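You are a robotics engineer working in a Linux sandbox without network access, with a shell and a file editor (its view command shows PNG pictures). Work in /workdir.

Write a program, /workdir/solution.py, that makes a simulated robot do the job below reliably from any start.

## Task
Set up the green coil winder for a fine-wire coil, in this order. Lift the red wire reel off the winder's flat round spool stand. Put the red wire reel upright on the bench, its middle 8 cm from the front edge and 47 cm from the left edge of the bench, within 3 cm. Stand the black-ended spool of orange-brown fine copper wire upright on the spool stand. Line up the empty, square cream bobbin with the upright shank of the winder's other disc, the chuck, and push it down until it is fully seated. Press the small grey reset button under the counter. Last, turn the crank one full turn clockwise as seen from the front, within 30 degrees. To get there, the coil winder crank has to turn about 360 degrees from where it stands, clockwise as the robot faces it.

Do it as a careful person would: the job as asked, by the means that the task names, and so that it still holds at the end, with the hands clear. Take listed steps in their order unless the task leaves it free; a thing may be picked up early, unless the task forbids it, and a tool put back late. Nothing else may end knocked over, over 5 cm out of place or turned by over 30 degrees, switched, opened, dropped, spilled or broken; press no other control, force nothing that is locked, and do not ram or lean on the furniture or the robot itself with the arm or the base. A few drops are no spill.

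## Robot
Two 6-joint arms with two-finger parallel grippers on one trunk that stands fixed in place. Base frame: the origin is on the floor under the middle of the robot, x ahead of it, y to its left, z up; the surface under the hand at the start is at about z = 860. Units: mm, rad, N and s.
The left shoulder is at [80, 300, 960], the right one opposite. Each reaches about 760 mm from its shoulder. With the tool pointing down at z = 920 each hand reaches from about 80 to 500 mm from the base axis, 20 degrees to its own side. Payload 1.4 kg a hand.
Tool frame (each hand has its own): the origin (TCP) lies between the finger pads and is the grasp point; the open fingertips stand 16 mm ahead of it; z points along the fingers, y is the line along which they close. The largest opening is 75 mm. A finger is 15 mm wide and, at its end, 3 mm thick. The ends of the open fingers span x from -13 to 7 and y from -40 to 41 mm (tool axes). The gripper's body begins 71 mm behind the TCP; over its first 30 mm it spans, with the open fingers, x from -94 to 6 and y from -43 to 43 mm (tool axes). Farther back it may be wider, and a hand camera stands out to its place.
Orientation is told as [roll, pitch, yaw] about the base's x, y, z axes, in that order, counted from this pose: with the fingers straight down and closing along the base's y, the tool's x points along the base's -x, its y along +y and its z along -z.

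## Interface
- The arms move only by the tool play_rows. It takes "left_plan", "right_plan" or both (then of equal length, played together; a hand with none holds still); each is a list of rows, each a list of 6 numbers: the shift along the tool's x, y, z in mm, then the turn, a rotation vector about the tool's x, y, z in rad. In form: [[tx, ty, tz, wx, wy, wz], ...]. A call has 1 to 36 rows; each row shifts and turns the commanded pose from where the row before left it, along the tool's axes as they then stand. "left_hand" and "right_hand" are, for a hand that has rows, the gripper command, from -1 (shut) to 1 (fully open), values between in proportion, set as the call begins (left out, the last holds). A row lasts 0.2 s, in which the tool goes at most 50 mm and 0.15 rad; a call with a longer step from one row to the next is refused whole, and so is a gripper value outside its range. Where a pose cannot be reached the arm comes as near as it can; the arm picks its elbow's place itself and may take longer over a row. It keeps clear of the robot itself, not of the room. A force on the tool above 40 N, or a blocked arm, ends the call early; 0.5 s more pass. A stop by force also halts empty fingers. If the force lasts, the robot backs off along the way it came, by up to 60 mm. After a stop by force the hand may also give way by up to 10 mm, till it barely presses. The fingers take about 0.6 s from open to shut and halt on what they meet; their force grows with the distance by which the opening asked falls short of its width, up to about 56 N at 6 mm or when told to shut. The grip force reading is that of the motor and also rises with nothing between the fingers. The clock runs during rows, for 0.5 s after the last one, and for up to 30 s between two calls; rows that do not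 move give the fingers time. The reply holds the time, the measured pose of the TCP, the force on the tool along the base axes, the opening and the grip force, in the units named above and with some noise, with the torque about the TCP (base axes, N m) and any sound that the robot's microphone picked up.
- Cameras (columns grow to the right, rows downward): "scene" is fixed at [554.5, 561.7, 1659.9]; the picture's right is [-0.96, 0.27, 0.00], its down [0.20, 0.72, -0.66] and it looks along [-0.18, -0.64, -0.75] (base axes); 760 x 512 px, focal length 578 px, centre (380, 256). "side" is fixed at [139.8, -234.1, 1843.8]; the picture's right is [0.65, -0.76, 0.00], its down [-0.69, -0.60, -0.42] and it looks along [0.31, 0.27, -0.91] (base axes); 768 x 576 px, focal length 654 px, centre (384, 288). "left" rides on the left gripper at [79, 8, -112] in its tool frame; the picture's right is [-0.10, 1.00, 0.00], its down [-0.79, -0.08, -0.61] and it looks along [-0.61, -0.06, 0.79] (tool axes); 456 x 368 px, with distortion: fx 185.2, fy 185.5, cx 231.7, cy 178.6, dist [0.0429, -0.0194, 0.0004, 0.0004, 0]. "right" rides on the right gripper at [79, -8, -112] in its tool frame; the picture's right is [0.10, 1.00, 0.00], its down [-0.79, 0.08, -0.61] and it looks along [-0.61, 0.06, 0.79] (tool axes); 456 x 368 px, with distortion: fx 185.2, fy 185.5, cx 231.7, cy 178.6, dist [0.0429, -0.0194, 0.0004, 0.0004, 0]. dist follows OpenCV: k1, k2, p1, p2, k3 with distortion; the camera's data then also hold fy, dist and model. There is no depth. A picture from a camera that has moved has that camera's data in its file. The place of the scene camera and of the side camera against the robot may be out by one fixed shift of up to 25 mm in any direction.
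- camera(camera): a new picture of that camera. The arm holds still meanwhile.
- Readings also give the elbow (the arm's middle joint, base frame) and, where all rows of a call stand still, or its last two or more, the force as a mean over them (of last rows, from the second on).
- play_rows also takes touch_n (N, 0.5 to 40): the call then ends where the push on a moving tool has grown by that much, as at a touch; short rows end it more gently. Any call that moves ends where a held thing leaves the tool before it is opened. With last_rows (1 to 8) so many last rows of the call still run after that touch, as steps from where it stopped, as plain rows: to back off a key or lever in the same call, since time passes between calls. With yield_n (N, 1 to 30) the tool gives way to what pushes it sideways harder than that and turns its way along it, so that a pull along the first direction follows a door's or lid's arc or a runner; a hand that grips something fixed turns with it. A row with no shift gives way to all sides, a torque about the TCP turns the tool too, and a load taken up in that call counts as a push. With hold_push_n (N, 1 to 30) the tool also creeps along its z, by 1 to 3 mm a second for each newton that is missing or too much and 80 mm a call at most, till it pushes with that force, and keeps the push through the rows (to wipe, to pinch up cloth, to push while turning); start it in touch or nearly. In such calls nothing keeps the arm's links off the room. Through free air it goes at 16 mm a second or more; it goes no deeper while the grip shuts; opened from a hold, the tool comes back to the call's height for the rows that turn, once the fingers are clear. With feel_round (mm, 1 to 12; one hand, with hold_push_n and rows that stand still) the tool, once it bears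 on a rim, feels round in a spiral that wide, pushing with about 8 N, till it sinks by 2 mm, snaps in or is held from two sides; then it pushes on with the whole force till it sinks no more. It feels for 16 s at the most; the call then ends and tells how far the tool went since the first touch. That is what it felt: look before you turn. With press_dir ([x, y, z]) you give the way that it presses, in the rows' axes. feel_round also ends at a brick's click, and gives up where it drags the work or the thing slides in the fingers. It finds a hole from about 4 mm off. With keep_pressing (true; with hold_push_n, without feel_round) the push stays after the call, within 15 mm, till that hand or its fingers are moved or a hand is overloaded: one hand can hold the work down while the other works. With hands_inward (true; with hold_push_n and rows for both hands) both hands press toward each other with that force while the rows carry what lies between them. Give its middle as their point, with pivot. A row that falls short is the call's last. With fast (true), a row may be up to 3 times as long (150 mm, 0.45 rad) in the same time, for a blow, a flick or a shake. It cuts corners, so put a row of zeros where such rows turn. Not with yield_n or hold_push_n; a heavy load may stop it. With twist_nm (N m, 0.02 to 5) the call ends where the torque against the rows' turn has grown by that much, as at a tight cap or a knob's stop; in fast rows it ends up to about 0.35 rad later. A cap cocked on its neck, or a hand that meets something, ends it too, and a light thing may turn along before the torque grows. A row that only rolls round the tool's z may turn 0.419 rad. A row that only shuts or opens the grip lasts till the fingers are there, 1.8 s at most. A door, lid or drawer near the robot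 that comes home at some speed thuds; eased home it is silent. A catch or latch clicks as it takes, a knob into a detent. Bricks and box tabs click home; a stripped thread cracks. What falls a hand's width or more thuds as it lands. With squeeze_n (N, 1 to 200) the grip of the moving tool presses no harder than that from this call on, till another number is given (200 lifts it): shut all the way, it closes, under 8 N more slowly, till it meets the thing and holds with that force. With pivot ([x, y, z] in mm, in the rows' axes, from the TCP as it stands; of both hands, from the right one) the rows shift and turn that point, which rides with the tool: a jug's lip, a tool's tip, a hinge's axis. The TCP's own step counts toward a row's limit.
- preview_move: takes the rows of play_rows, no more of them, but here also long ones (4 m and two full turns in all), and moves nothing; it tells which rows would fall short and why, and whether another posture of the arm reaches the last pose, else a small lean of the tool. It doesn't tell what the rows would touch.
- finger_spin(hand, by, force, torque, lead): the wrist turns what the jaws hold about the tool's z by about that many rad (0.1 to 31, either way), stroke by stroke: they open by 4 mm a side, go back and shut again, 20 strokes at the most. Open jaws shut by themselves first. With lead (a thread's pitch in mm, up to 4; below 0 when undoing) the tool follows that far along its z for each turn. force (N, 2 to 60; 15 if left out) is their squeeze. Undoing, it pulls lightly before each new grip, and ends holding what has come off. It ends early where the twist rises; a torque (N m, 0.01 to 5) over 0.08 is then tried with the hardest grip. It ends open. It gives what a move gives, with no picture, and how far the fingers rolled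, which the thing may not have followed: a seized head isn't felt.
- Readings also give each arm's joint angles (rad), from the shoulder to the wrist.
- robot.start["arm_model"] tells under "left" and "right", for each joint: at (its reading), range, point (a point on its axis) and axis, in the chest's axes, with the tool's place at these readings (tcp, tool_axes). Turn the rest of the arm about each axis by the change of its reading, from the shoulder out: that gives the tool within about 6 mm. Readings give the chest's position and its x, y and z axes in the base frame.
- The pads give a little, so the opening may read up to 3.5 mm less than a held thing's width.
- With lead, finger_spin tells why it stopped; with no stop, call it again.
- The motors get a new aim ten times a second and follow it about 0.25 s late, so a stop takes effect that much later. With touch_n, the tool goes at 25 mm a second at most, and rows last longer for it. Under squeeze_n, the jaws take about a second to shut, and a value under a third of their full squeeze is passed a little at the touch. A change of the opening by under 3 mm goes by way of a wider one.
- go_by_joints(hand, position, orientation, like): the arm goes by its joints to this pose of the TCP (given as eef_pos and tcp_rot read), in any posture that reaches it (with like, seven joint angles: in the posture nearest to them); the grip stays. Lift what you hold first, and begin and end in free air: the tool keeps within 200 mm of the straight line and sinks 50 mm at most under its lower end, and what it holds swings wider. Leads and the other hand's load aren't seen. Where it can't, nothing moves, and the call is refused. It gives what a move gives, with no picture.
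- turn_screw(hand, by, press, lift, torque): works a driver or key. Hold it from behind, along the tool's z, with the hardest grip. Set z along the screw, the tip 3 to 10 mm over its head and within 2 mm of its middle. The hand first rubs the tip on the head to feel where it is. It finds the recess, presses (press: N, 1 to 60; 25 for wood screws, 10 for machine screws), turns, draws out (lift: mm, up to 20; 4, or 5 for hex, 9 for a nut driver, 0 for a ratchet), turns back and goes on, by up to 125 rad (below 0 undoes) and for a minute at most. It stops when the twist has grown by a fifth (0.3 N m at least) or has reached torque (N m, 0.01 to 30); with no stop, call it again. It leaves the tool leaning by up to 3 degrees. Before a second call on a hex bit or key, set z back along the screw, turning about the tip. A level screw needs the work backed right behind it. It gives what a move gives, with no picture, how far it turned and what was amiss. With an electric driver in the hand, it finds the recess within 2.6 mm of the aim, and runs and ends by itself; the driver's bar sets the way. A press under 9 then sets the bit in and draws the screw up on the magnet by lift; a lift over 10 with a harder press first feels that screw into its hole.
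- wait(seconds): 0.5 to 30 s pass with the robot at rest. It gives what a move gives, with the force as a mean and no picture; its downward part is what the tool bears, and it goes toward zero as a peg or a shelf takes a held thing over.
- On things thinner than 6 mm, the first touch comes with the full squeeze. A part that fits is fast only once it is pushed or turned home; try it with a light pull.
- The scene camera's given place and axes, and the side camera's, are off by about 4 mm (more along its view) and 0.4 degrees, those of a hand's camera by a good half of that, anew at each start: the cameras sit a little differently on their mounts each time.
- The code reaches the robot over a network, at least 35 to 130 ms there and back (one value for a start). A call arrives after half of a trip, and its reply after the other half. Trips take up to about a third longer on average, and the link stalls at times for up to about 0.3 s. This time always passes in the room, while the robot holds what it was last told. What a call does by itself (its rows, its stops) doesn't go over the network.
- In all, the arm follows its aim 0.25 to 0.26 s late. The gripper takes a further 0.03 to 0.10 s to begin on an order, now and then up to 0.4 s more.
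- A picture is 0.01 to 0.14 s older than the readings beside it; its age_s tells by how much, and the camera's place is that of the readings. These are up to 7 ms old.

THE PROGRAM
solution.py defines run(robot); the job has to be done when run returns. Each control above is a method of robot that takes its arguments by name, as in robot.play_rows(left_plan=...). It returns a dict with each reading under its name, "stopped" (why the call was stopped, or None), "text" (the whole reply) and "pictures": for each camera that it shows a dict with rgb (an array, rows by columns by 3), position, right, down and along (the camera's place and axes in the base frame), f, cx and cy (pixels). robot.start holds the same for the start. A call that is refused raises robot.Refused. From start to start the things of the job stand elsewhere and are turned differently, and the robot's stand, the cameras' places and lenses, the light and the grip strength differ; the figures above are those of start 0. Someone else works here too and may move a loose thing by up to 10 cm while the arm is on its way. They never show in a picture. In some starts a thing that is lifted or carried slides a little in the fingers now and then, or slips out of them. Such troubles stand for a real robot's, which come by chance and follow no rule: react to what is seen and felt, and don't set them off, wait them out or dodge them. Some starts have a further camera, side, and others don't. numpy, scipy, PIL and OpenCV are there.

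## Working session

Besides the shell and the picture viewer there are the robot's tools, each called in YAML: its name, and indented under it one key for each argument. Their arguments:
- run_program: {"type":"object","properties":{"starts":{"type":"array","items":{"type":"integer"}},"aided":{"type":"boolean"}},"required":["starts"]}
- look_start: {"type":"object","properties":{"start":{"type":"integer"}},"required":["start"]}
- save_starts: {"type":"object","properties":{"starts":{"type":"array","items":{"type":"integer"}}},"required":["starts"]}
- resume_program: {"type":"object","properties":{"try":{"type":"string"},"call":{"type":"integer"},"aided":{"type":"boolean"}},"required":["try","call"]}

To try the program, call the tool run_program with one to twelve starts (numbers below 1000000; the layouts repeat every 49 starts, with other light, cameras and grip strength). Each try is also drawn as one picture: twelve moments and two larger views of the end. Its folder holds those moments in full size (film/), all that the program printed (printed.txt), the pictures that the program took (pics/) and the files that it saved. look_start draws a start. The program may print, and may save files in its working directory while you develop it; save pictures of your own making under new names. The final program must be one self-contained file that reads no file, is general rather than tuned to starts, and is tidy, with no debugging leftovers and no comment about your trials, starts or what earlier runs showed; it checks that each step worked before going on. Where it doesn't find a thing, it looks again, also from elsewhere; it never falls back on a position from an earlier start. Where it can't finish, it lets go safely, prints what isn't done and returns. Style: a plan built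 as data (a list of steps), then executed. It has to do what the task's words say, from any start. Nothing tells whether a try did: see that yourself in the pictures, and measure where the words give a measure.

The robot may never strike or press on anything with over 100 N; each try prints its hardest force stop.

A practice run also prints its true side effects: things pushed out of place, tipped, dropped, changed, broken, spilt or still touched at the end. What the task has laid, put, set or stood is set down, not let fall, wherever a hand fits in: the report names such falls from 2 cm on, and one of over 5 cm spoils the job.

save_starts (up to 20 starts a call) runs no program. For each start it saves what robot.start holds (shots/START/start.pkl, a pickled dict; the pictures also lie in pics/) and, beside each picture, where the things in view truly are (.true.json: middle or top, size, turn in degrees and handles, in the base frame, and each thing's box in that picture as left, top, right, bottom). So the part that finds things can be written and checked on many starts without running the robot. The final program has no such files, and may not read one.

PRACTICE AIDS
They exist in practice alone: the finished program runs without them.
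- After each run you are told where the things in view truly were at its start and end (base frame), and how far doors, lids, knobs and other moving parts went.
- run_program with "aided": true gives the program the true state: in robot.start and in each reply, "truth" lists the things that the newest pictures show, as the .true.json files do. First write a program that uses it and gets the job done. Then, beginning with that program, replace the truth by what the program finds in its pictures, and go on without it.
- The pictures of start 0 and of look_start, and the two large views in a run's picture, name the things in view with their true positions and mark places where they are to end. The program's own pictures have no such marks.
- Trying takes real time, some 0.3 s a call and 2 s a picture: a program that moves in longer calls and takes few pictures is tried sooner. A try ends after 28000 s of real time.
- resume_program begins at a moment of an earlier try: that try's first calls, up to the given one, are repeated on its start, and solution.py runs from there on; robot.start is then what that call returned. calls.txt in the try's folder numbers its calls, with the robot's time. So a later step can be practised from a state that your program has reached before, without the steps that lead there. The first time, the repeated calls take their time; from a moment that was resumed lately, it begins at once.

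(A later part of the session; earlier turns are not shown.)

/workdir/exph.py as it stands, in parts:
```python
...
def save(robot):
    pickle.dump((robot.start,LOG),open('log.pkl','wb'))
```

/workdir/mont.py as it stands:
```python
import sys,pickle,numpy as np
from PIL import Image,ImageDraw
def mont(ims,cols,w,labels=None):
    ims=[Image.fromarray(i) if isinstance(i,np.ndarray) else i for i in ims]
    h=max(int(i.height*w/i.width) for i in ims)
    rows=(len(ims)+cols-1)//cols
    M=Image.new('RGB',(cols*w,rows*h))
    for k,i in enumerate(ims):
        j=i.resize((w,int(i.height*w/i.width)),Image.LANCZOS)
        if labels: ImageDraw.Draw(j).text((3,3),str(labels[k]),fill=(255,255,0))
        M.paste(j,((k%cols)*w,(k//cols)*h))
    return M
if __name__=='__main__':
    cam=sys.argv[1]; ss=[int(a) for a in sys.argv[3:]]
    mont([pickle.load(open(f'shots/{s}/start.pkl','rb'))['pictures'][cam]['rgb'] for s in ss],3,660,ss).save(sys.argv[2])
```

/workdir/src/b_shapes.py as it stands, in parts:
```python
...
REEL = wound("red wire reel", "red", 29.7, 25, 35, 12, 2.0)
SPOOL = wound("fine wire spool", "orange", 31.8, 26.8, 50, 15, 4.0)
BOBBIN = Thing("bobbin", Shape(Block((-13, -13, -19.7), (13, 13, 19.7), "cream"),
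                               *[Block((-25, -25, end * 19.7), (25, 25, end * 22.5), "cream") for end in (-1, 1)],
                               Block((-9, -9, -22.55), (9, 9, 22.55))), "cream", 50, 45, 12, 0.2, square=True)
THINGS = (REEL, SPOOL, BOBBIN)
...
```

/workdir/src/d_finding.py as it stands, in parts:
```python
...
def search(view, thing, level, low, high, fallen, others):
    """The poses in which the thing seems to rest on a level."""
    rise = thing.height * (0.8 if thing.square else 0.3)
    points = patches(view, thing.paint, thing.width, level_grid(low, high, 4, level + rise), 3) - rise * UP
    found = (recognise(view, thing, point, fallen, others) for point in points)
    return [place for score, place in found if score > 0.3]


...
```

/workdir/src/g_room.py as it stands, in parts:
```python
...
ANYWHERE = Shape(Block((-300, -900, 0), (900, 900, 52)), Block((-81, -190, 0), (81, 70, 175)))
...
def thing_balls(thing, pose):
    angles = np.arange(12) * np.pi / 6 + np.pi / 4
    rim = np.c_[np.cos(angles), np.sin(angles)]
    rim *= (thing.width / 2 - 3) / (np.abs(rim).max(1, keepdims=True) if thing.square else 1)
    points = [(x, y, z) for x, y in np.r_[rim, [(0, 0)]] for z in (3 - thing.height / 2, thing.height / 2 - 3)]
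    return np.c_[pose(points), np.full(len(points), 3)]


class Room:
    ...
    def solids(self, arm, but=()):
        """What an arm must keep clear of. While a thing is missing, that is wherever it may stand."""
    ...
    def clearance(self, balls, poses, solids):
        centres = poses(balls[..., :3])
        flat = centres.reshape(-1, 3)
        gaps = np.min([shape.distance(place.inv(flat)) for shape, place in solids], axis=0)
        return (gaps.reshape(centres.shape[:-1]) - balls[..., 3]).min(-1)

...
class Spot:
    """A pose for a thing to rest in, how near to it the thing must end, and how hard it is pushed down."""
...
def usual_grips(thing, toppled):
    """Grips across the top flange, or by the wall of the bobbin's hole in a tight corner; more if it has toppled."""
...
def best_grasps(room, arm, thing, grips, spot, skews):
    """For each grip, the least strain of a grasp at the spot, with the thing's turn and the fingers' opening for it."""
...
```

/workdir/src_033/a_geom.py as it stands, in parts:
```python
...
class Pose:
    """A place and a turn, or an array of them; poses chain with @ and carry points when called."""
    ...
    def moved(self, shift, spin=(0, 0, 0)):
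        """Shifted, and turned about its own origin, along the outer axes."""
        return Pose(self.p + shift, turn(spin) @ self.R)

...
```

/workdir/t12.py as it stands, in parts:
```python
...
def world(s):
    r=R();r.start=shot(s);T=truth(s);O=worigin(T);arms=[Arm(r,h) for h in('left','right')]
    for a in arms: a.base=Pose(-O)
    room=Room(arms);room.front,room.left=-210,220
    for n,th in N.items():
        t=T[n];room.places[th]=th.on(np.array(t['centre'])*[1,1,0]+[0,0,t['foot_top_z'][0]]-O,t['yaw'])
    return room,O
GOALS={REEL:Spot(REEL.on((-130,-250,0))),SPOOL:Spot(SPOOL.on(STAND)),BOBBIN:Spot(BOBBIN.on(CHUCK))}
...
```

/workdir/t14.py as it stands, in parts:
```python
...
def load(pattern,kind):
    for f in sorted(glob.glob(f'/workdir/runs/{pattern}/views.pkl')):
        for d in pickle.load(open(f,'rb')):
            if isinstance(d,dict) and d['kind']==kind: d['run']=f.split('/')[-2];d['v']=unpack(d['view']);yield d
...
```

```bash
cd /workdir; cat src/f_arm.py; cat t12.py; cat t12m.py; cat dev.py
```

```text
def length(move):
    """The size of a shift and turn, as far as it moves the hand's parts."""
    return np.maximum(np.linalg.norm(move[..., :3], axis=-1), 250 * np.linalg.norm(move[..., 3:], axis=-1))


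class Arm:
    """An arm with its hand and camera, moved by the pose that its fingers truly have."""

    FRICTION = np.radians([0.18, 0.14, 0.52, 0.44, 0.3, 0.26])
    FRICTION_PER_LOAD = np.radians([0, 0.063, 0, 0, 0, 0])
    STIFFNESS = np.array([80, 80, 80, 40, 10, 10]) * 1000.0

    def __init__(self, robot, hand):
        self.robot, self.hand = robot, hand
        self.link = Linkage(robot.start, hand)
        self.take(robot.start)
        self.rest()
        self.calibration = Calibration(self.link, self.reading)
        self.mount = self.reading.inv @ View(robot.start["pictures"][hand]).pose
        self.base, self.fingers, self.finger_fits = Pose(), Pose(), []
        self.held = self.grip = self.span = None
        self.clicks = 0

    def take(self, reply):
        turned = Rotation.from_euler("xyz", reply[f"{self.hand}_tcp_rot"]).as_matrix()
        self.reading = Pose(reply[f"{self.hand}_eef_pos"], turned @ DOWN)
        self.width = reply[f"{self.hand}_width"]

    def rest(self):
        """Note that the arm is commanded to just where it is."""
        self.command, self.lead, self.trim, self.push = self.reading, np.zeros(6), np.zeros(6), np.zeros(3)

    @property
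    def pose(self):
        return self.base @ self.reading.nudged(self.calibration.gap(self.reading)) @ self.fingers

    def reading_for(self, pose):
        wanted = reading = self.base.inv @ pose @ self.fingers.inv
        for _ in range(2):
            reading = wanted.nudged(-self.calibration.gap(reading))
        return reading

    def room(self, pose):
        wanted = self.base.inv @ pose @ self.fingers.inv
        return self.link.room(wanted.nudged(-self.calibration.gap(wanted)))

    def drawn_in(self, pose):
        """The pose, a little nearer to the shoulder if it lies at the end of the arm's reach."""
        return pose.moved(np.clip(5 - self.room(pose), 0, 15) * unit(self.base(self.link.foot) - pose.p))

    def doubt(self, pose):
        """How far the fingers may be from a pose that they are sent to (mm)."""
        return np.sqrt(np.trace(self.calibration.doubt(self.reading_for(pose))[:3, :3]))

    def play(self, commands, steps, **options):
        """Send the arm through these commanded poses, by at most so many mm a row to each."""
        rows, last = [], self.command
        for command, step in zip(commands, steps):
            move = last.gap(command)
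            count = int(length(move) / min(step, 36)) + 1
            for _ in range(count):
                rows.append((move.reshape(2, 3) @ last.R / count).ravel().tolist())
                last = last.nudged(move / count)
        for first in range(0, len(rows), 36):
            try:
                reply = self.robot.play_rows(**{f"{self.hand}_plan": rows[first:first + 36]}, **options)
            except self.robot.Refused as refusal:
                raise Trouble(f"a move of the {self.hand} arm was refused: {refusal}")
            self.take(reply)
            self.clicks += str(reply.get("heard")).count("click")
            for row in rows[first:first + 36]:
                self.command = self.command @ Pose(row[:3], turn(row[3:]))
            if reply["stopped"] or "out of reach" in reply["text"]:
                self.regain()
                raise Trouble(f"the {self.hand} arm was stopped: {reply['stopped'] or 'out of reach'}")

    def regain(self):
        """Rows count from the commanded pose, which a stop leaves unknown: command one close by anew."""
        self.rest()
        angles = Rotation.from_matrix(self.reading.R @ DOWN).as_euler("xyz").tolist()
        for back in (3, 10, 25):
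            pose = self.reading.moved(back * unit(self.link.foot - self.reading.p))
            with contextlib.suppress(self.robot.Refused):
                self.take(self.robot.go_by_joints(hand=self.hand, position=pose.p.tolist(), orientation=angles))
                self.command = pose
                return

    def command_for(self, reading):
        """A command that leads the soft joints by their friction and the push, and never stretches the arm fully."""
        jacobian = self.link.state(reading)[1]
        command = reading.nudged(self.trim + jacobian @ (self.lead + self.push @ jacobian[:3] / self.STIFFNESS))
        return command.moved(max(3 - self.link.posture(command)[3], 0) * unit(self.link.foot - command.p))

    def follow(self, path, push=None):
        """Move along an array of poses, while the hand's push (N) changes to the one given."""
        aims = self.reading_for(path)
        if self.link.room(aims).min() < min(self.link.room(self.reading), 0) - 2:
            raise Trouble(f"the {self.hand} arm does not reach that far")
        aims = Pose(np.r_[[self.reading.p], aims.p], np.r_[[self.reading.R], aims.R])
        angles, _, torques = self.link.state(aims)
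        frictions = self.FRICTION + self.FRICTION_PER_LOAD * np.abs(torques)
        steps = length(aims[:-1].gap(aims[1:]))
        pushes = np.linspace(self.push, self.push if push is None else push, len(angles))
        commands = []
        for k in range(1, len(angles)):
            self.lead = np.clip(self.lead + 6 * (angles[k] - angles[k - 1]), -frictions[k], frictions[k])
            self.push, self.trim = pushes[k], self.trim * np.exp(-steps[k - 1] / 100)
            commands.append(self.command_for(aims[k]))
        self.play(commands + commands[-1:], [*(1.2 * steps + 4), 4])

    def slide(self, goal, step=10, start=None, push=None):
        """Move in a straight line, by so many mm a row."""
        start = start or self.pose
        move = start.gap(goal)
        count = int(length(move) / step) + 1
        self.follow(start.nudged(np.linspace(0, 1, count + 1)[1:, None] * move), push)

    def bear(self, push):
        """Change the hand's push without moving it."""
        self.slide(self.pose, push=push)

    def near(self, goal, within):
        miss = self.pose.gap(goal)
        return max(np.linalg.norm(miss[:3]), 90 * np.linalg.norm(miss[3:])) < within

    def settle(self, goal, within=2.5):
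        """In free air, take out what is left of the way to a pose."""
        for share in (0.0, 0.6, 0.6):
            if not self.near(goal, within):
                self.trim = self.trim + share * self.pose.gap(goal)
                self.slide(goal, 4)

    def weigh(self, goal):
        """Take the sag below a pose for load, and bear it."""
        rise = self.link.state(self.reading)[1][2]
        load = (goal.p - self.pose.p)[2] / (rise ** 2 / self.STIFFNESS).sum()
        self.slide(goal, start=goal, push=self.push + UP * load)

    def lower(self, goal, push):
        """Go down to a pose and push there. What catches on a rim is eased in by a little circling."""
        self.slide(goal, 4)
        if (self.pose.p - goal.p)[2] > 5:
            angle = np.linspace(0, 4 * np.pi, 25)[:, None]
            size = np.minimum(np.minimum(angle, angle[::-1]), 1)
            circle = np.hstack([np.cos(angle), np.sin(angle), 0 * angle])
            self.follow(goal.moved(5 * size * circle, 0.07 * size * np.sin(1.5 * angle) * UP))
        self.slide(goal, start=goal, push=-UP * push)

    def open_to(self, width, **options):
        self.play([self.command], [1], **{f"{self.hand}_hand": 2 * min(width, 75) / 75 - 1}, **options)

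    def shut(self, force):
        """Shut the fingers. What turns between them as they close may seem to leave them, so they try twice."""
        try:
            self.open_to(0, squeeze_n=force)
        except Trouble:
            self.open_to(0, squeeze_n=force)

    def view(self):
        """A view from the hand's camera. The first ones also tell how the fingers stand before it."""
        view = View(self.robot.camera(camera=self.hand)["pictures"][self.hand])
        self.reading, view.pose = view.pose @ self.mount.inv, self.mount
        if self.width > 73.5 and len(self.finger_fits) < 5:
            self.finger_fits.append(locate(view, OPEN_FINGERS, Pose(), spread(2.5, 0.2), self.mount.p))
            best = sorted(self.finger_fits, key=lambda f: -f.support)[:3]
            self.fingers = Pose(np.median([f.pose.p for f in best], axis=0))
        view.hide_gripper(self.fingers, self.width)
        view.pose = self.pose @ self.fingers.inv @ self.mount
        return view

    def look(self, others=()):
        """A view from which the arm learns where it is, if the winder shows in it."""
        view = self.view()
        if self.held:
            others = [*others, (self.held.shape, self.pose @ self.grip)]
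        outer = np.kron(np.eye(2), self.base.R)
        slack = outer @ self.calibration.doubt(self.reading) @ outer.T * 2 + spread(1, 0.2)
        tool = self.pose @ self.fingers.inv
        found = locate(view, WINDER, Pose(), slack, tool.p, others)
        view.aligned = found.support > 0.3 and found.count > 50
        if view.aligned:
            pull = (found.information + np.linalg.inv(slack)) @ tool.gap(found.pose.inv @ tool)
            blunt = outer.T @ np.linalg.inv(5 * np.eye(6) + found.information @ spread(0.3, 0.05))
            self.calibration.learn(self.reading, blunt @ found.information @ outer, blunt @ pull)
            view.pose = self.pose @ self.fingers.inv @ self.mount
        return view
from dev import *
import warnings;warnings.simplefilter('ignore')
N={'insulated wire reel':REEL,'fine copper wire spool':SPOOL,'coil bobbin':BOBBIN}
class R: pass
def aim_of(P):
    h,b,t=Rotation.from_matrix(P.R@DOWN).as_euler('ZXY',degrees=True);return np.r_[P.p,h,-t,b]
def world(s):
    r=R();r.start=shot(s);T=truth(s);O=worigin(T);arms=[Arm(r,h) for h in('left','right')]
    for a in arms: a.base=Pose(-O)
    room=Room(arms);room.front,room.left=-210,220
    for n,th in N.items():
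        t=T[n];room.places[th]=th.on(np.array(t['centre'])*[1,1,0]+[0,0,t['foot_top_z'][0]]-O,t['yaw'])
    return room,O
GOALS={REEL:Spot(REEL.on((-130,-250,0))),SPOOL:Spot(SPOOL.on(STAND)),BOBBIN:Spot(BOBBIN.on(CHUCK))}
def chain(room,th,goal):
    line=''
    for k in range(4):
        try: l=choose_leg(room,th,[goal])
        except Trouble as e: line+=' FAIL';break
        a,b=aim_of(l.grasp(room.places[th])),aim_of(Pose(l.goal.pose.p,l.leave)@l.grip.pose.inv)
        line+=f' {l.arm.hand[0]}{l.grip.span:.0f}c{l.cost:.0f}:{a[3]:.0f}/{a[4]:.0f}/{a[5]:.0f}>{b[3]:.0f}/{b[4]:.0f}/{b[5]:.0f}';room.places[th]=l.goal.pose
        if l.goal is goal: break
        line+=f'@{l.goal.pose.p[1]:.0f}'+'L'*(not is_upright(l.goal.pose))
    else: line+=' LOOP'
    room.places[th]=goal.pose
    return line
from t12 import *
for s in range(int(sys.argv[1]),49,2):
    room,O=world(s);line=f'{s:2d}';t0=time.time()
    for th,goal in GOALS.items(): line+=' |'+chain(room,th,goal)
    print(line,f'{time.time()-t0:.0f}s',flush=True)
import pickle,glob,os,sys,time
for _f in sorted(glob.glob('/workdir/src/*.py')): exec(compile(open(_f).read(),_f,'exec'),globals())
from tab import truth
from mont import mont
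np.set_printoptions(precision=2,suppress=True,linewidth=200)
def shot(s): return pickle.load(open(f'/workdir/shots/{s}/start.pkl','rb'))
def worigin(T): return np.array(T['winder chuck']['top'])-[0,0,127]
def dots(im,uv,col=(255,255,0),sc=1,r=1):
    for u in (np.asarray(uv)+.5)*sc-.5:
        if np.isfinite(u).all() and abs(u).max()<1e4: cv2.circle(im,(int(u[0]*16),int(u[1]*16)),int(r*16),col,-1,cv2.LINE_AA,4)
    return im
def big(rgb,sc): return cv2.resize(rgb,None,fx=sc,fy=sc,interpolation=cv2.INTER_CUBIC)
def toolpose(rd,h): return Pose(rd[h+'_eef_pos'],Rotation.from_euler('xyz',rd[h+'_tcp_rot']).as_matrix()@DOWN)
```

```bash
cd /workdir; python - <<'E'
from mont import *
P='runs/034_start219/pics/'
n=['085_scene','092_left','094_left','098_left','105_scene','106_side']
mont([Image.open(P+x+'.png') for x in n],3,600,n).save('v/f219.png')
E
sed -n 62,84p runs/034_start219/calls.txt | cut -c1-100
```

```text
62 109.7 s camera
63 112.1 s play_rows
64 113.1 s play_rows
65 116.2 s play_rows
66 116.3 s camera
67 123.2 s play_rows
68 123.2 s camera
69 123.3 s camera
70 123.5 s camera
71 124.1 s camera
72 126.3 s play_rows
73 131.1 s play_rows
74 131.1 s camera
75 135.5 s play_rows
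76 135.5 s camera
77 138.1 s play_rows
78 139.8 s play_rows
79 139.9 s camera
80 141.8 s play_rows
81 142.5 s play_rows
82 146.1 s play_rows
83 153.9 s play_rows
84 153.9 s camera
```

View /workdir/v/f219.png

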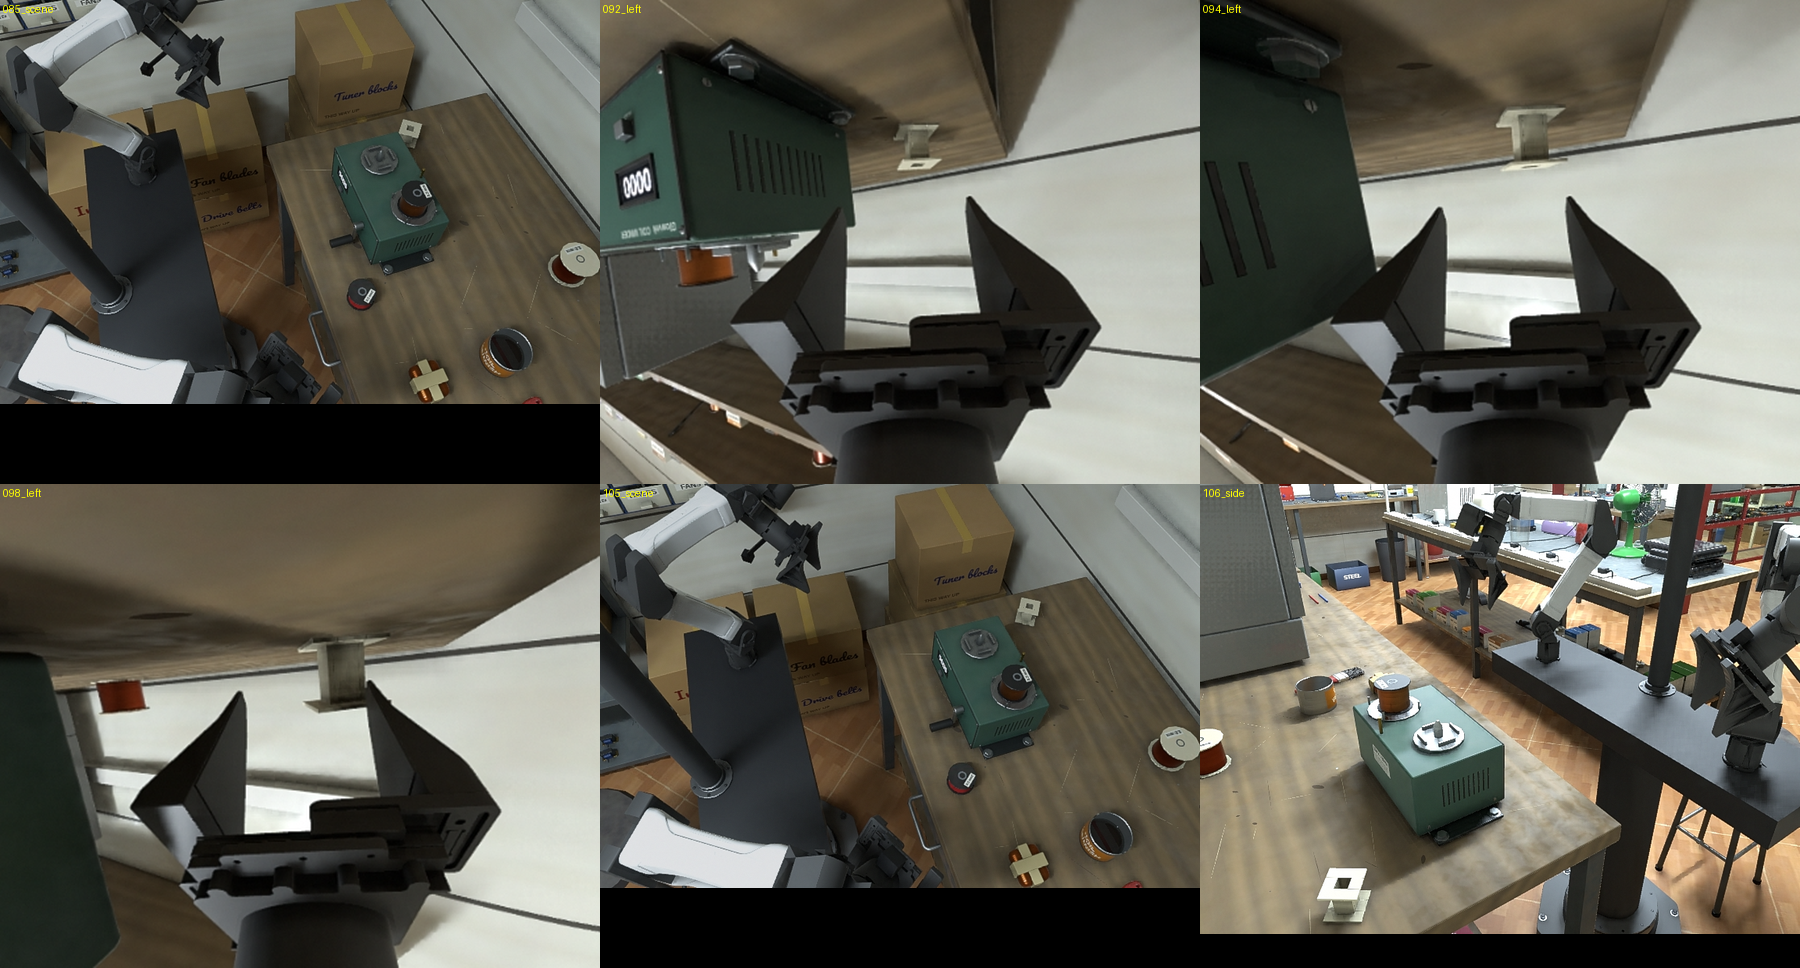

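```bash
cd /workdir; nproc; grep -l "moved as the hand" runs/*/printed.txt | wc -l; grep -H "moved as the hand\|not where it seems" runs/*/printed.txt | sort | uniq -c | head -40; cat hooks.py | head -120
```

```text
2
5
      1 runs/024_start112/printed.txt:Trouble: the fine wire spool moved as the hand came.
      3 runs/026_start135/printed.txt:Trouble: the bobbin is not where it seems to be.
      1 runs/027_start139/printed.txt:Trouble: the red wire reel moved as the hand came.
      1 runs/029_start175/printed.txt:Trouble: the bobbin moved as the hand came.
      1 runs/030_start191/printed.txt:Trouble: the bobbin moved as the hand came.
      1 runs/034_start219/printed.txt:Trouble: the bobbin moved as the hand came.
import pickle,time,warnings
warnings.simplefilter('ignore')
np.set_printoptions(precision=1,suppress=True,linewidth=200)
LOGF=open('log.txt','w')
def log(*a): print(*a,file=LOGF,flush=True)
class Spy:
    def __init__(s,r): s.r=r;s.start=r.start;s.Refused=r.Refused;s.last=r.start;s.pics=0;s.truth=None;s.cmd={h:Pose(r.start[h+'_eef_pos'],Rotation.from_euler('xyz',r.start[h+'_tcp_rot']).as_matrix()@DOWN) for h in('left','right')}
    def __getattr__(s,n):
        def f(**k):
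            x=getattr(s.r,n)(**k)
            for h in s.cmd:
                for row in k.get(h+'_plan',[]): s.cmd[h]=s.cmd[h]@Pose(row[:3],turn(row[3:]))
            if n!='camera':
                s.last=x
                for key in x:
                    if 'sound' in key or 'reach' in key or 'heard' in key: log('NOTE',key,x[key])
            else: s.pics+=1;s.truth=x.get('truth')
            return x
        return f
NAMES={REEL:'insulated wire reel',SPOOL:'fine copper wire spool',BOBBIN:'coil bobbin'}
G={}
def aim_of(P):
    h,b,t=Rotation.from_matrix(P.R@DOWN).as_euler('ZXY',degrees=True);return np.r_[P.p,h,-t,b]
def lean(P): return np.degrees(np.arccos(np.clip(P.R[2,2],-1,1)))
def fmt(P): return np.array2string(aim_of(P),precision=1)
def tfmt(P): return f'{P.p} yaw {P.yaw:.1f} lean {lean(P):.1f}'
def wrap(cls,name,before=None,after=None):
    f=getattr(cls,name) if cls else globals()[name]
    def g(*a,**k):
        if before: before(*a,**k)
        r=f(*a,**k)
        if after: after(r,*a,**k)
        return r
    if cls: setattr(cls,name,g)
    else: globals()[name]=g
def state(a):
    l=G['robot'].last;h=a.hand
    return f"t{l['time_s']} F{np.array(l[h+'_ft_force'])} w{a.width} g{l[h+'_grip_force']}"
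def _fol(r,a,path,*x,**k):
    g=path[-1].gap(a.pose);log(f"  {a.hand[0]} go {len(path.p)} to {fmt(path[-1])} miss {g[:3]} {np.degrees(g[3:])} {state(a)}", G['robot'].last.get('sound','') )
wrap(Arm,'follow',after=_fol)
wrap(Arm,'open_to',after=lambda r,a,w,**k:log(f'  {a.hand[0]} open_to {w:.0f} {state(a)}'))
def _lb(a,*x): G['before']=a.pose;G['n']=G.get('n',0)
def _la(v,a,*x):
    g=G['before'].gap(a.pose);log(f"  {a.hand[0]} look#{G['robot'].pics} aligned {v.aligned} fix {g[:3]} {np.degrees(g[3:])} doubt {a.doubt(a.pose):.1f}")
wrap(Arm,'look',_lb,_la)
def true_of(thing):
    for t in G['robot'].truth or []:
        if t['name']==NAMES[thing]: return f"TRUE mid {np.array(t['centre'])-G['O']} yaw {t['yaw']} tilt {t.get('tilt')}"
    return ''
wrap(None,'locate',after=lambda r,*a,**k:G.__setitem__('fit',r))
wrap(None,'likeness',after=lambda r,*a,**k:G.__setitem__('like',r))
VIEWS=[]
def tru(name):
    for t in G['robot'].truth or []:
        if t['name']==name: return t
def pack(v): return (v.rgb.astype(np.uint8),v.free>0,v.pose.p,v.pose.R,v.focal,v.centre,v.lens)
def keep(kind,v,**k): VIEWS.append(dict(kind=kind,view=pack(v),pic=G['robot'].pics,O=G.get('O'),truth=G['robot'].truth,places=[(t.name,p.p,p.R) for t,p in G['cell'].room.places.items()],**k))
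wrap(Cell,'__init__',after=lambda r,c,*a:G.__setitem__('cell',c))
wrap(Cell,'track',before=lambda c,v,th,pl,sl,*x:(G.__setitem__('like',0),keep('track',v,name=th.name,p=pl.p,R=pl.R,slack=sl,held=bool(c.room.holder(th)))))
wrap(Cell,'track',after=lambda r,c,v,th,pl,*a:log(f"    track {th.name} sup {G['fit'].support:.2f} n {G['fit'].count} like {G['like']:.2f}",r and f"{tfmt(r)} moved {r.p-pl.p}",true_of(th)))
wrap(Cell,'seek',after=lambda r,c,*a,**k:[log('seek',th.name,tfmt(p),true_of(th)) for th,p in r.items()])
wrap(None,'recognise',after=lambda r,v,th,*a:r[0]>.2 and log(f"    search#{G['robot'].pics} {th.name} {r[0]:.2f} {tfmt(r[1])}"))
wrap(None,'bench_edge',after=lambda r,vs,ax,*a:(log('EDGE',r,len(vs)),ax and r and [keep('survey',v) for v in vs]))
wrap(None,'turned_to',before=lambda v,sh,pl,an,*a:keep('crank' if sh is CRANK else 'chuck',v[-1],angles=an),after=lambda r,v,sh,*a:log('    crank' if sh is CRANK else '    CHUCK',r and round(r,1),'TRUE',(tru('coil winder crank') or {}).get('now')))
wrap(None,'choose_leg',after=lambda l,room,th,goal:log(f'LEG {th.name} {l.arm.hand} cost {l.cost:.1f} hand {fmt(l.grip.pose.inv)} grasp {fmt(l.grasp(room.things()[th]))} leave {fmt(Pose(l.goal.pose.p,l.leave)@l.grip.pose.inv)} to {tfmt(l.goal.pose)}'))
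wrap(None,'carry_out',before=lambda c,s:log('STEP',s.what))
wrap(Trouble,'__init__',before=lambda t,m:log('TROUBLE',m))
def begin(robot):
    robot=G['robot']=Spy(robot)
    for t in robot.start.get('truth',[]):
        if t['name']=='winder chuck': G['O']=np.array(t['top'])-[0,0,127]
    return robot
_run=run
def run(robot):
    t0=time.process_time()
    try: _run(begin(robot))
    finally: pickle.dump(VIEWS,open('views.pkl','wb'));log('CPU',time.process_time()-t0)
wrap(None,'choose_stroke',after=lambda r,*a:log(f'STROKE {r[0][0]:.0f}-{r[0][-1]:.0f} bank {r[1][0]:.0f}'))
wrap(Arm,'regain',after=lambda r,a:log('REGAIN',a.reading.gap(a.command)[:3]))
def _dump(room,th,goal):
    pickle.dump(dict(arms=[(a.calibration.mean,a.calibration.covariance,a.calibration.angles,a.base.p,a.base.R,a.fingers.p,a.reading.p,a.reading.R) for a in room.arms],places=[(t.name,p.p,p.R) for t,p in room.places.items()],start={k:v for k,v in G['robot'].start.items() if k!='truth'}),open(f'leg_{th.name[:4]}.pkl','wb'))
wrap(None,'choose_leg',before=lambda room,th,goal:th in room.places and _dump(room,th,goal))
```

```bash
cd /workdir; cat src/b_shapes.py; sed -n 1,110p src/a_geom.py
```

```text
class Shape:
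    """A thing made of blocks and drums, in its own frame."""

    def __init__(self, *parts):
        self.parts = parts
        self.hues = np.array([HUES.get(part.paint, 0) for part in parts] + [0])

    def distance(self, points):
        return np.min([part.distance(points) for part in self.parts], axis=0)

    def hit(self, eye, rays):
        """How far each ray goes, and the part that it meets (-1 for none)."""
        far = np.array([part.hit(eye, rays) for part in self.parts])
        return far.min(0), np.where(np.isfinite(far.min(0)), far.argmin(0), -1)

    def outline(self, eye, pixel):
        """Visible edge points, their tangents, and the step in hue across each."""
        step = max(3 * pixel * np.linalg.norm(eye - self.parts[0].mid), 1.5)
        found = [edge for part in self.parts for edge in part.edges(eye, step)]
        points, tangents = (np.concatenate(x) for x in zip(*found))
        rays = unit(points - eye)
        across = 0.3 * pixel * unit(np.cross(rays, tangents))
        depth = np.linalg.norm(points - eye, axis=1)
        distinct = np.diff(np.floor(np.cumsum(np.linalg.norm(np.cross(rays, tangents), axis=1))), prepend=0) > 0
        seen = distinct & (self.hit(eye, rays)[0] > depth - 0.3)
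        (_, before), (_, after) = self.hit(eye, rays - across), self.hit(eye, rays + across)
        hue = np.sign(self.hues[after] - self.hues[before])
        return points[seen], tangents[seen], hue[seen]


# ---------------------------------------------------------------- the things
# The winder's frame has its origin on the bench under the chuck, x away from
# the robot and z up. A loose thing's origin is its middle, and its z its axis.

HUES = {"green": 1, "red": -1, "orange": -1}
CHUCK = np.array([0.0, 0.0, 127.0])
STAND = np.array([20.0, -135.0, 124.0])
BUTTON = np.array([-86.0, 5.0, 38.0])
CRANK_AXLE = np.array([-130.0, -120.0, 75.0])
CRANK_HANDLE = np.array([0.0, 0.0, -50.0])

CRANK = Shape(Drum((31, 0, -50), 9.8, -52.5, axis=0), Drum((33.5, 0, -8), 3.9, -38))
CHUCK_BARS = Shape(*[Block((s * 28, -15.3, 127), (s * 30.6, 15.3, 134)) for s in (-1, 1)],
                   *[Block((-15.3, s * 28, 127), (15.3, s * 30.6, 134)) for s in (-1, 1)])
FITTINGS = (Drum((20, -135, 121), 47.4, 3), Drum((71, -70, 120), 2.8, 30), Drum((-80, -120, 75), 8.6, -22.6, axis=0),
            *[Drum((20 + a * 33.3, -135 + b * 33.3, 124), 2.1, 16) for a in (-1, 1) for b in (-1, 1)])
WINDER = Shape(
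    Block((-79, -189.5, 6.5), (80.3, 69.3, 119.5), "green"),
    Block((-80.2, -189.8, 6.2), (-79.8, 70, 120.3)),
    Block((-80.3, -185.9, 8), (-80.2, 66.3, 116.3), "green"),
    Block((-80.8, -27.3, 60.3), (-80, 38, 91.4)),
    Block((-86, -3, 33), (-80, 13, 43)),
    Drum((0, 0, 121.2), 42, 5.8),
    Drum((0, 0, 127), 7.3, 15),
    *FITTINGS,
)
HOUSING = Shape(Block((-81, -190, 0), (81, 70, 121)), Block((-55, -215, 0), (55, 95, 12)),
                Drum((0, 0, 120), 42, 14), Drum((0, 0, 127), 8, 30), *FITTINGS)


def chuck_at(angle):
    """The chuck's pose, turned by so many degrees."""
    return standing((0, 0, 0), angle)


def crank_at(angle):
    """The crank's pose, so many degrees clockwise from hanging down."""
    return Pose(CRANK_AXLE, turn(np.multiply.outer(np.radians(angle), [1, 0, 0])))


@dataclass(eq=False)
class Thing:
    """A loose thing: two flanges with a core between them, gripped at some depth under its top."""

    name: str
    shape: Shape
    paint: str
    width: float
    height: float
    depth: float
    weight: float
    square: bool = False

    def on(self, point, yaw=0.0, lying=False):
        """Its pose as it stands on a point, or lies there on its side."""
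        rest = Pose(UP * self.width / 2, turn([0, np.pi / 2, 0])) if lying else Pose(UP * self.height / 2)
        return standing(point, yaw) @ rest

    def askew(self, a, b):
        """By how many degrees it looks turned from one pose to the other."""
        cosines = np.abs(a.R.T @ b.R)
        return np.degrees(np.arccos(min(cosines[2, 2], cosines[0].max() if self.square else 1)))


def wound(name, paint, flange, wire, height, depth, weight):
    flanges = [Drum((0, 0, end * height / 2), flange, -end * 2.5) for end in (-1, 1)]
    shape = Shape(Drum((0, 0, 2.5 - height / 2), wire, height - 5, paint), *flanges)
    return Thing(name, shape, paint, 2 * flange, height, depth, weight)


REEL = wound("red wire reel", "red", 29.7, 25, 35, 12, 2.0)
SPOOL = wound("fine wire spool", "orange", 31.8, 26.8, 50, 15, 4.0)
BOBBIN = Thing("bobbin", Shape(Block((-13, -13, -19.7), (13, 13, 19.7), "cream"),
                               *[Block((-25, -25, end * 19.7), (25, 25, end * 22.5), "cream") for end in (-1, 1)],
                               Block((-9, -9, -22.55), (9, 9, 22.55))), "cream", 50, 45, 12, 0.2, square=True)
THINGS = (REEL, SPOOL, BOBBIN)


def finger(width, side):
    """The corners of one finger in the tool's frame."""
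    corners = np.array([(7, 0, 16), (-9, 0, 15), (7, 3, 15), (-14, 0, 0), (7, 8, -10),
                        (-42, 0, -36), (7, 22, -55), (7, 24, -70), (7, 0, -70), (-42, 0, -70)], float)
    return (corners + [0, width / 2, 0]) * [1, side, 1]


class Wire:
    """An outline given as chains of corners, for what is always seen from one place."""

    hues = np.zeros(1)

    def __init__(self, *chains):
        pieces = [(np.array(a), np.subtract(b, a)) for chain in chains for a, b in zip(chain, chain[1:])]
        runs = [(a + d / 2 + spaced(np.linalg.norm(d) / 2, 1.5)[:, None] * unit(d), unit(d)) for a, d in pieces]
        self.points = np.concatenate([points for points, _ in runs])
        self.tangents = np.concatenate([np.tile(d, (len(points), 1)) for points, d in runs])

    def outline(self, eye, pixel):
        return self.points, self.tangents, np.zeros(len(self.points))


FINGER_EDGE = [(6.5, 22.9, -50), (6.5, 16.9, -35), (6.5, 10.3, -20), (6.5, 6.3, -8), (6.5, 1.9, 15.5),
               (-2.3, 0, 15), (-19, 0, 0), (-26.5, 0, -14), (-35.5, 0, -26)]
OPEN_FINGERS = Wire(*[[(x, side * (37.5 + y), z) for x, y, z in FINGER_EDGE] for side in (-1, 1)])
"""Set up the coil winder: reel off the stand, spool on it, bobbin on the chuck, reset, one turn of the crank.

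The job is the list PLAN at the end. Things are found by fitting their known shapes to the edges in the
pictures. All places are reckoned from the winder, and each arm learns its own error by looking at it.
Lengths are in mm, forces in N, and single angles in degrees.
"""

import contextlib
import functools
import itertools
from dataclasses import dataclass, field
from typing import Callable

import cv2
import numpy as np
from scipy.spatial.transform import Rotation

UP = np.array([0.0, 0.0, 1.0])
DOWN = np.diag([-1.0, 1.0, -1.0])


class Trouble(Exception):
    """Something did not go as it should."""


# ---------------------------------------------------------------- geometry

def unit(v):
    v = np.asarray(v, float)
    return v / np.maximum(np.linalg.norm(v, axis=-1, keepdims=True), 1e-9)


def dot(a, b):
    return (a * b).sum(-1)


def apart(a, b):
    return np.linalg.norm(a.p - b.p)


def wrapped(angle, period):
    return (angle + period / 2) % period - period / 2


def times(matrix, vector):
    return (matrix @ np.asarray(vector, float)[..., None])[..., 0]


def turn(vector):
    return Rotation.from_rotvec(np.reshape(vector, (-1, 3))).as_matrix().reshape(np.shape(vector) + (3,))


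def turn_of(matrix):
    return Rotation.from_matrix(matrix.reshape(-1, 3, 3)).as_rotvec().reshape(matrix.shape[:-1])


def nearest_rotation(matrix):
    u, _, v = np.linalg.svd(matrix)
    return u @ v


class Pose:
    """A place and a turn, or an array of them; poses chain with @ and carry points when called."""

    def __init__(self, p=(0, 0, 0), R=np.eye(3)):
        shape = np.broadcast_shapes(np.shape(p), np.shape(R)[:-1])
        self.p, self.R = np.broadcast_to(np.asarray(p, float), shape), np.broadcast_to(R, shape + (3,))

    def __matmul__(self, other):
        return Pose(self.p + times(self.R, other.p), self.R @ other.R)

    def __call__(self, points):
        origin = self.p if self.p.ndim == 1 else self.p[..., None, :]
        return np.asarray(points, float) @ self.R.swapaxes(-1, -2) + origin

    def __getitem__(self, index):
        return Pose(self.p[index], self.R[index])

    @property
    def inv(self):
        back = self.R.swapaxes(-1, -2)
        return Pose(-times(back, self.p), back)

    def moved(self, shift, spin=(0, 0, 0)):
        """Shifted, and turned about its own origin, along the outer axes."""
        return Pose(self.p + shift, turn(spin) @ self.R)

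    def nudged(self, move):
        return self.moved(move[..., :3], move[..., 3:])

    def gap(self, other):
        """The shift and turn that lead from this pose to the other."""
        return np.concatenate([other.p - self.p, turn_of(other.R @ self.R.swapaxes(-1, -2))], -1)

    @property
    def yaw(self):
        return np.degrees(np.arctan2(self.R[1, 0] - self.R[0, 1], self.R[0, 0] + self.R[1, 1]))


def standing(p, yaw=0.0):
    return Pose(p, turn(np.multiply.outer(np.radians(yaw), UP)))


def aimed(p, heading, tilt, bank=0.0):
    """Tool poses: the fingers tilted forward from straight down, toward a heading (degrees)."""
    values = np.stack(np.broadcast_arrays(*np.moveaxis(p, -1, 0), heading, bank, -np.asarray(tilt)), -1)
    R = Rotation.from_euler("ZXY", values[..., 3:].reshape(-1, 3), degrees=True).as_matrix() @ DOWN
    return Pose(values[..., :3], R.reshape(values.shape[:-1] + (3, 3)))
```

```bash
cd /workdir; cat > t60.py <<'E'
import glob,re,numpy as np
seen={}
for f in sorted(glob.glob('runs/0[123]*/log.txt')):
    s=int(re.search(r'start(\d+)',f).group(1))
    first={};done=set();last=None;n=0
    for l in open(f):
        m=re.search(r'(?:seek|track) (red wire reel|fine wire spool|bobbin).*TRUE mid \[([^\]]*)\]',l)
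        if m:
            th=m.group(1);p=np.array(m.group(2).split(),float);last=th;n+=1
            if th in done: continue
            if th not in first: first[th]=p
            elif np.linalg.norm(p-first[th])>8: seen.setdefault(s,[]).append((f[5:8],th,first[th].round(),(p-first[th]).round()));done.add(th)
        if 'open_to 0 ' in l and last: done.add(last)
    if n: seen.setdefault(s,[])
print(len(seen),sum(bool(v) for v in seen.values()))
for s,v in sorted(seen.items()):
    if v: print(s,*v[:2])
E
python t60.py
cat > t61.py <<'E'
from t12 import *
for s in range(49):
    room,O=world(s);print(s,O[:2],'spool',room.places[SPOOL].p[:2].round(),'bob',room.places[BOBBIN].p[:2].round(),round(room.places[BOBBIN].yaw), 'dist', [round(min(np.linalg.norm((room.places[t].p+O-[80,y,960])) for y in(-300,300))) for t in (SPOOL,BOBBIN)])
E
python t61.py
```

```text
83 19
3 ('018', 'fine wire spool', array([-142.,   71.,   25.]), array([-20.,  68.,   0.]))
68 ('018', 'fine wire spool', array([-165.,  147.,   25.]), array([ 22., -97.,   0.]))
77 ('018', 'fine wire spool', array([-78., 189.,  25.]), array([-61., -16.,   0.]))
79 ('021', 'fine wire spool', array([-73., 187.,  25.]), array([ 54., -37.,   0.]))
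81 ('018', 'bobbin', array([ 85., 112.,  22.]), array([-6., 10.,  0.]))
112 ('025', 'bobbin', array([-168.,   87.,   22.]), array([ -5., -11.,   0.]))
113 ('024', 'red wire reel', array([   8., -144.,  141.]), array([18., 24.,  0.]))
115 ('024', 'bobbin', array([ -2., 139.,  22.]), array([-87.,  35.,   0.]))
116 ('025', 'bobbin', array([ 90., 198.,  22.]), array([-41., -37.,   0.]))
126 ('029', 'fine wire spool', array([-78., 189.,  25.]), array([-44., -52.,   0.]))
133 ('026', 'fine wire spool', array([-130.,   32.,   25.]), array([-29.,  49.,   0.]))
134 ('029', 'bobbin', array([134.,  68.,  22.]), array([ 9., -5.,  0.]))
138 ('027', 'red wire reel', array([  16., -153.,  141.]), array([ 6., 64.,  0.]))
144 ('027', 'red wire reel', array([  38., -132.,  141.]), array([-29.,  -9.,   0.]))
162 ('027', 'red wire reel', array([   8., -144.,  141.]), array([29.,  7.,  0.]))
164 ('029', 'red wire reel', array([  21., -116.,  141.]), array([-12., -28.,   0.]))
189 ('030', 'red wire reel', array([   6., -129.,  141.]), array([ 27., -10.,   0.]))
191 ('030', 'bobbin', array([-68., 137.,  22.]), array([-84.,  13.,   0.]))
192 ('030', 'red wire reel', array([  47., -133.,  141.]), array([-69.,  -3.,   0.]))
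0 [590.  30.] spool [-152.   58.] bob [ -4. 181.] -95 dist [423, 520]
1 [590.  80.] spool [-152.  -18.] bob [ 62. 133.] 87 dist [436, 584]
2 [590.  80.] spool [-158.   82.] bob [ 17. 170.] 72 dist [385, 535]
3 [740. 430.] spool [-142.   71.] bob [-58. 130.] 2 dist [561, 660]
4 [590.  80.] spool [-144.  105.] bob [-47. 201.] 91 dist [391, 470]
5 [590. 130.] spool [-135.   15.] bob [-73. 168.] 158 dist [413, 444]
6 [590.  80.] spool [-160.   12.] bob [ 49. 153.] 178 dist [414, 568]
7 [590.  80.] spool [-144.  -25.] bob [-82. 156.] 32 dist [447, 440]
8 [590. 130.] spool [-143.   97.] bob [ 55. 183.] 9 dist [382, 570]
9 [590.  80.] spool [-147.   -5.] bob [-87. 105.] 88 dist [434, 445]
10 [590. 180.] spool [-166.   39.] bob [-46. 178.] 37 dist [361, 474]
11 [590. -20.] spool [-137.   22.] bob [-61. 186.] -50 dist [483, 475]
12 [590.  30.] spool [-142.   62.] bob [-41. 152.] -174 dist [429, 490]
13 [590.  80.] spool [-180.   51.] bob [135. 189.] 172 dist [378, 650]
14 [590.  80.] spool [-134.  180.] bob [-168.   87.] -20 dist [385, 375]
15 [590. -20.] spool [-131.  112.] bob [108. 171.] 160 dist [439, 640]
16 [590.  80.] spool [-156.   88.] bob [ 51. 152.] -130 dist [385, 570]
17 [590.  80.] spool [-163.  101.] bob [ -2. 139.] -61 dist [374, 520]
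18 [590. -20.] spool [-138.   86.] bob [ 90. 198.] -3 dist [446, 617]
19 [540.  30.] spool [-165.  147.] bob [ 67. 194.] -61 dist [328, 538]
20 [590.  80.] spool [-170.  171.] bob [ 62. 181.] -143 dist [352, 579]
21 [590. -20.] spool [-154.   38.] bob [ 74. 188.] 160 dist [460, 604]
22 [590.  80.] spool [-115.   74.] bob [ -9. 142.] 136 dist [428, 513]
23 [590.  80.] spool [-115.   60.] bob [154. 125.] -128 dist [433, 675]
24 [540.  30.] spool [-119.   23.] bob [ 15. 187.] -93 dist [428, 488]
25 [590. 130.] spool [-152.  158.] bob [-22. 163.] -97 dist [366, 494]
26 [590. -20.] spool [-161.  171.] bob [-21. 185.] -170 dist [387, 513]
27 [590.  30.] spool [-146.  153.] bob [-11. 136.] -136 dist [390, 522]
28 [590.  80.] spool [-78. 189.] bob [115. 121.] 100 dist [440, 638]
29 [590.  80.] spool [-117.  151.] bob [ 87. 132.] -7 dist [406, 608]
30 [590. 130.] spool [-73. 187.] bob [149. 185.] 130 dist [444, 664]
31 [590.  80.] spool [-119.   82.] bob [-49. 178.] 88 dist [421, 469]
32 [590.  80.] spool [-100.  157.] bob [ 85. 112.] -171 dist [422, 610]
33 [590.  30.] spool [-115.  163.] bob [ 82. 190.] 9 dist [416, 602]
34 [590.  80.] spool [-130.   44.] bob [ 76. 159.] 60 dist [425, 594]
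35 [590.  80.] spool [-130.   32.] bob [-59. 134.] 40 dist [431, 466]
36 [590. -20.] spool [-134.  -22.] bob [134.  68.] 54 dist [462, 696]
37 [590.  80.] spool [-137.   32.] bob [-159.  112.] -179 dist [424, 375]
38 [590.  80.] spool [-158.  112.] bob [  6. 150.] 126 dist [376, 526]
39 [590. -20.] spool [-148.  176.] bob [-30. 147.] -168 dist [397, 516]
40 [590. -20.] spool [-145.   32.] bob [-22. 142.] 47 dist [471, 525]
41 [590. 130.] spool [-149.   91.] bob [ 88. 160.] 78 dist [377, 603]
42 [590.  80.] spool [-110.  153.] bob [-20. 181.] 80 dist [412, 498]
43 [590.  80.] spool [-150.   31.] bob [107. 174.] -34 dist [413, 624]
44 [590. -20.] spool [-161.  182.] bob [-68. 137.] 168 dist [383, 485]
45 [590.  80.] spool [-179.   -5.] bob [-172.  176.] -27 dist [407, 350]
46 [590.  30.] spool [-155.  135.] bob [114. 130.] -37 dist [387, 644]
47 [590.  80.] spool [-145.  177.] bob [114. 129.] 10 dist [375, 635]
48 [590.  80.] spool [-164.  150.] bob [  3. 158.] -3 dist [361, 523]
```

```bash
cd /workdir; cat > t62.py <<'E'
# moved things: how often is there no grasp at the source?
from t12 import *
rng=np.random.default_rng(0)
cases=[]
for s in range(49):
    room,O=world(s)
    for th in (SPOOL,BOBBIN):
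        p0=room.places[th];k=0
        if th is BOBBIN: room.places[REEL]=GOALS[REEL].pose;room.places[SPOOL]=GOALS[SPOOL].pose
        else: room.places[REEL]=GOALS[REEL].pose
        while k<8:
            a=rng.uniform(0,2*np.pi);d=rng.uniform(40,100);P=p0.moved(d*np.array([np.cos(a),np.sin(a),0]))
            if P.p[0]<-180 or P.p[1]>200: continue
            sol=room.solids(None,[th,*room.arms])[1:]
            sol=[x for x in sol if x[0] is not ANYWHERE]
            if room.clearance(thing_balls(th,Pose()),P,sol)<5: continue
            k+=1;cases.append((s,th.name,P.p,P.R))
pickle.dump(cases,open('moved.pkl','wb'));print(len(cases))
E
python t62.py
cat > t63.py <<'E'
from t12 import *
cases=pickle.load(open('moved.pkl','rb'));T={t.name:t for t in THINGS}
out=[];last=None
for i,(s,n,p,R_) in enumerate(cases):
    if i%2!=int(sys.argv[1]): continue
    th=T[n]
    if last!=(s,n):
        room,O=world(s);room.places[REEL]=GOALS[REEL].pose;last=(s,n)
        if th is BOBBIN: room.places[SPOOL]=GOALS[SPOOL].pose
    room.places[th]=Pose(p,R_);g=usual_grips(th,False);sk=np.arange(-24,25,8) if th.square else np.zeros(1)
    c=min((best_grasps(room,a,th,g,Spot(room.places[th]),sk)[0]+.4*g.dislike).min() for a in room.arms)
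    out.append((i,c))
    if c>20: print(i,s,n,p[:2].round(),round(room.places[th].yaw),round(min(np.linalg.norm((p+O-[80,y,960])) for y in(-300,300))),round(c,1),flush=True)
pickle.dump(out,open(f'mv{sys.argv[1]}.pkl','wb'))
E
time (OMP_NUM_THREADS=1 python t63.py 0 > o0.txt & OMP_NUM_THREADS=1 python t63.py 1 > o1.txt; wait); sort -n o0.txt o1.txt
```

```text
784
21 1 fine wire spool [-125.  -87.] 153 490 inf
23 1 fine wire spool [-120.  -89.] 153 493 inf
58 3 bobbin [ 11. 197.] 2 750 inf
59 3 bobbin [ 22. 151.] 2 742 inf
62 3 bobbin [  3. 129.] 2 716 inf
85 5 fine wire spool [-119.  -77.] -89 469 inf
221 13 bobbin [222. 150.] 172 740 inf
252 15 bobbin [194. 158.] 160 727 inf
255 15 bobbin [204. 196.] 160 729 inf
377 23 bobbin [188. 191.] -128 703 24.9
378 23 bobbin [222. 153.] -128 739 inf
379 23 bobbin [219. 133.] -128 739 inf
381 23 bobbin [219. 162.] -128 736 inf
382 23 bobbin [238. 127.] -128 758 inf
459 28 bobbin [209. 141.] 100 728 inf
461 28 bobbin [202. 118.] 100 724 inf
476 29 bobbin [126.  59.] -7 660 inf
492 30 bobbin [173. 128.] 130 689 25.2
493 30 bobbin [192. 185.] 130 706 33.2
520 32 bobbin [126.  64.] -171 659 inf
521 32 bobbin [132.  76.] -171 662 inf
525 32 bobbin [169.  68.] -171 700 inf
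584 36 bobbin [185. 127.] 54 726 inf
585 36 bobbin [197. 108.] 54 742 inf
586 36 bobbin [153.  32.] 54 728 inf
587 36 bobbin [123.  17.] 54 703 inf
590 36 bobbin [217. 114.] 54 760 inf
750 46 bobbin [167.  74.] -37 709 29.3
763 47 bobbin [132.  78.] 10 662 inf
765 47 bobbin [134.  61.] 10 668 inf
766 47 bobbin [136.  71.] 10 668 inf
real	4m12.341s
user	7m35.375s
sys	0m17.534s
```

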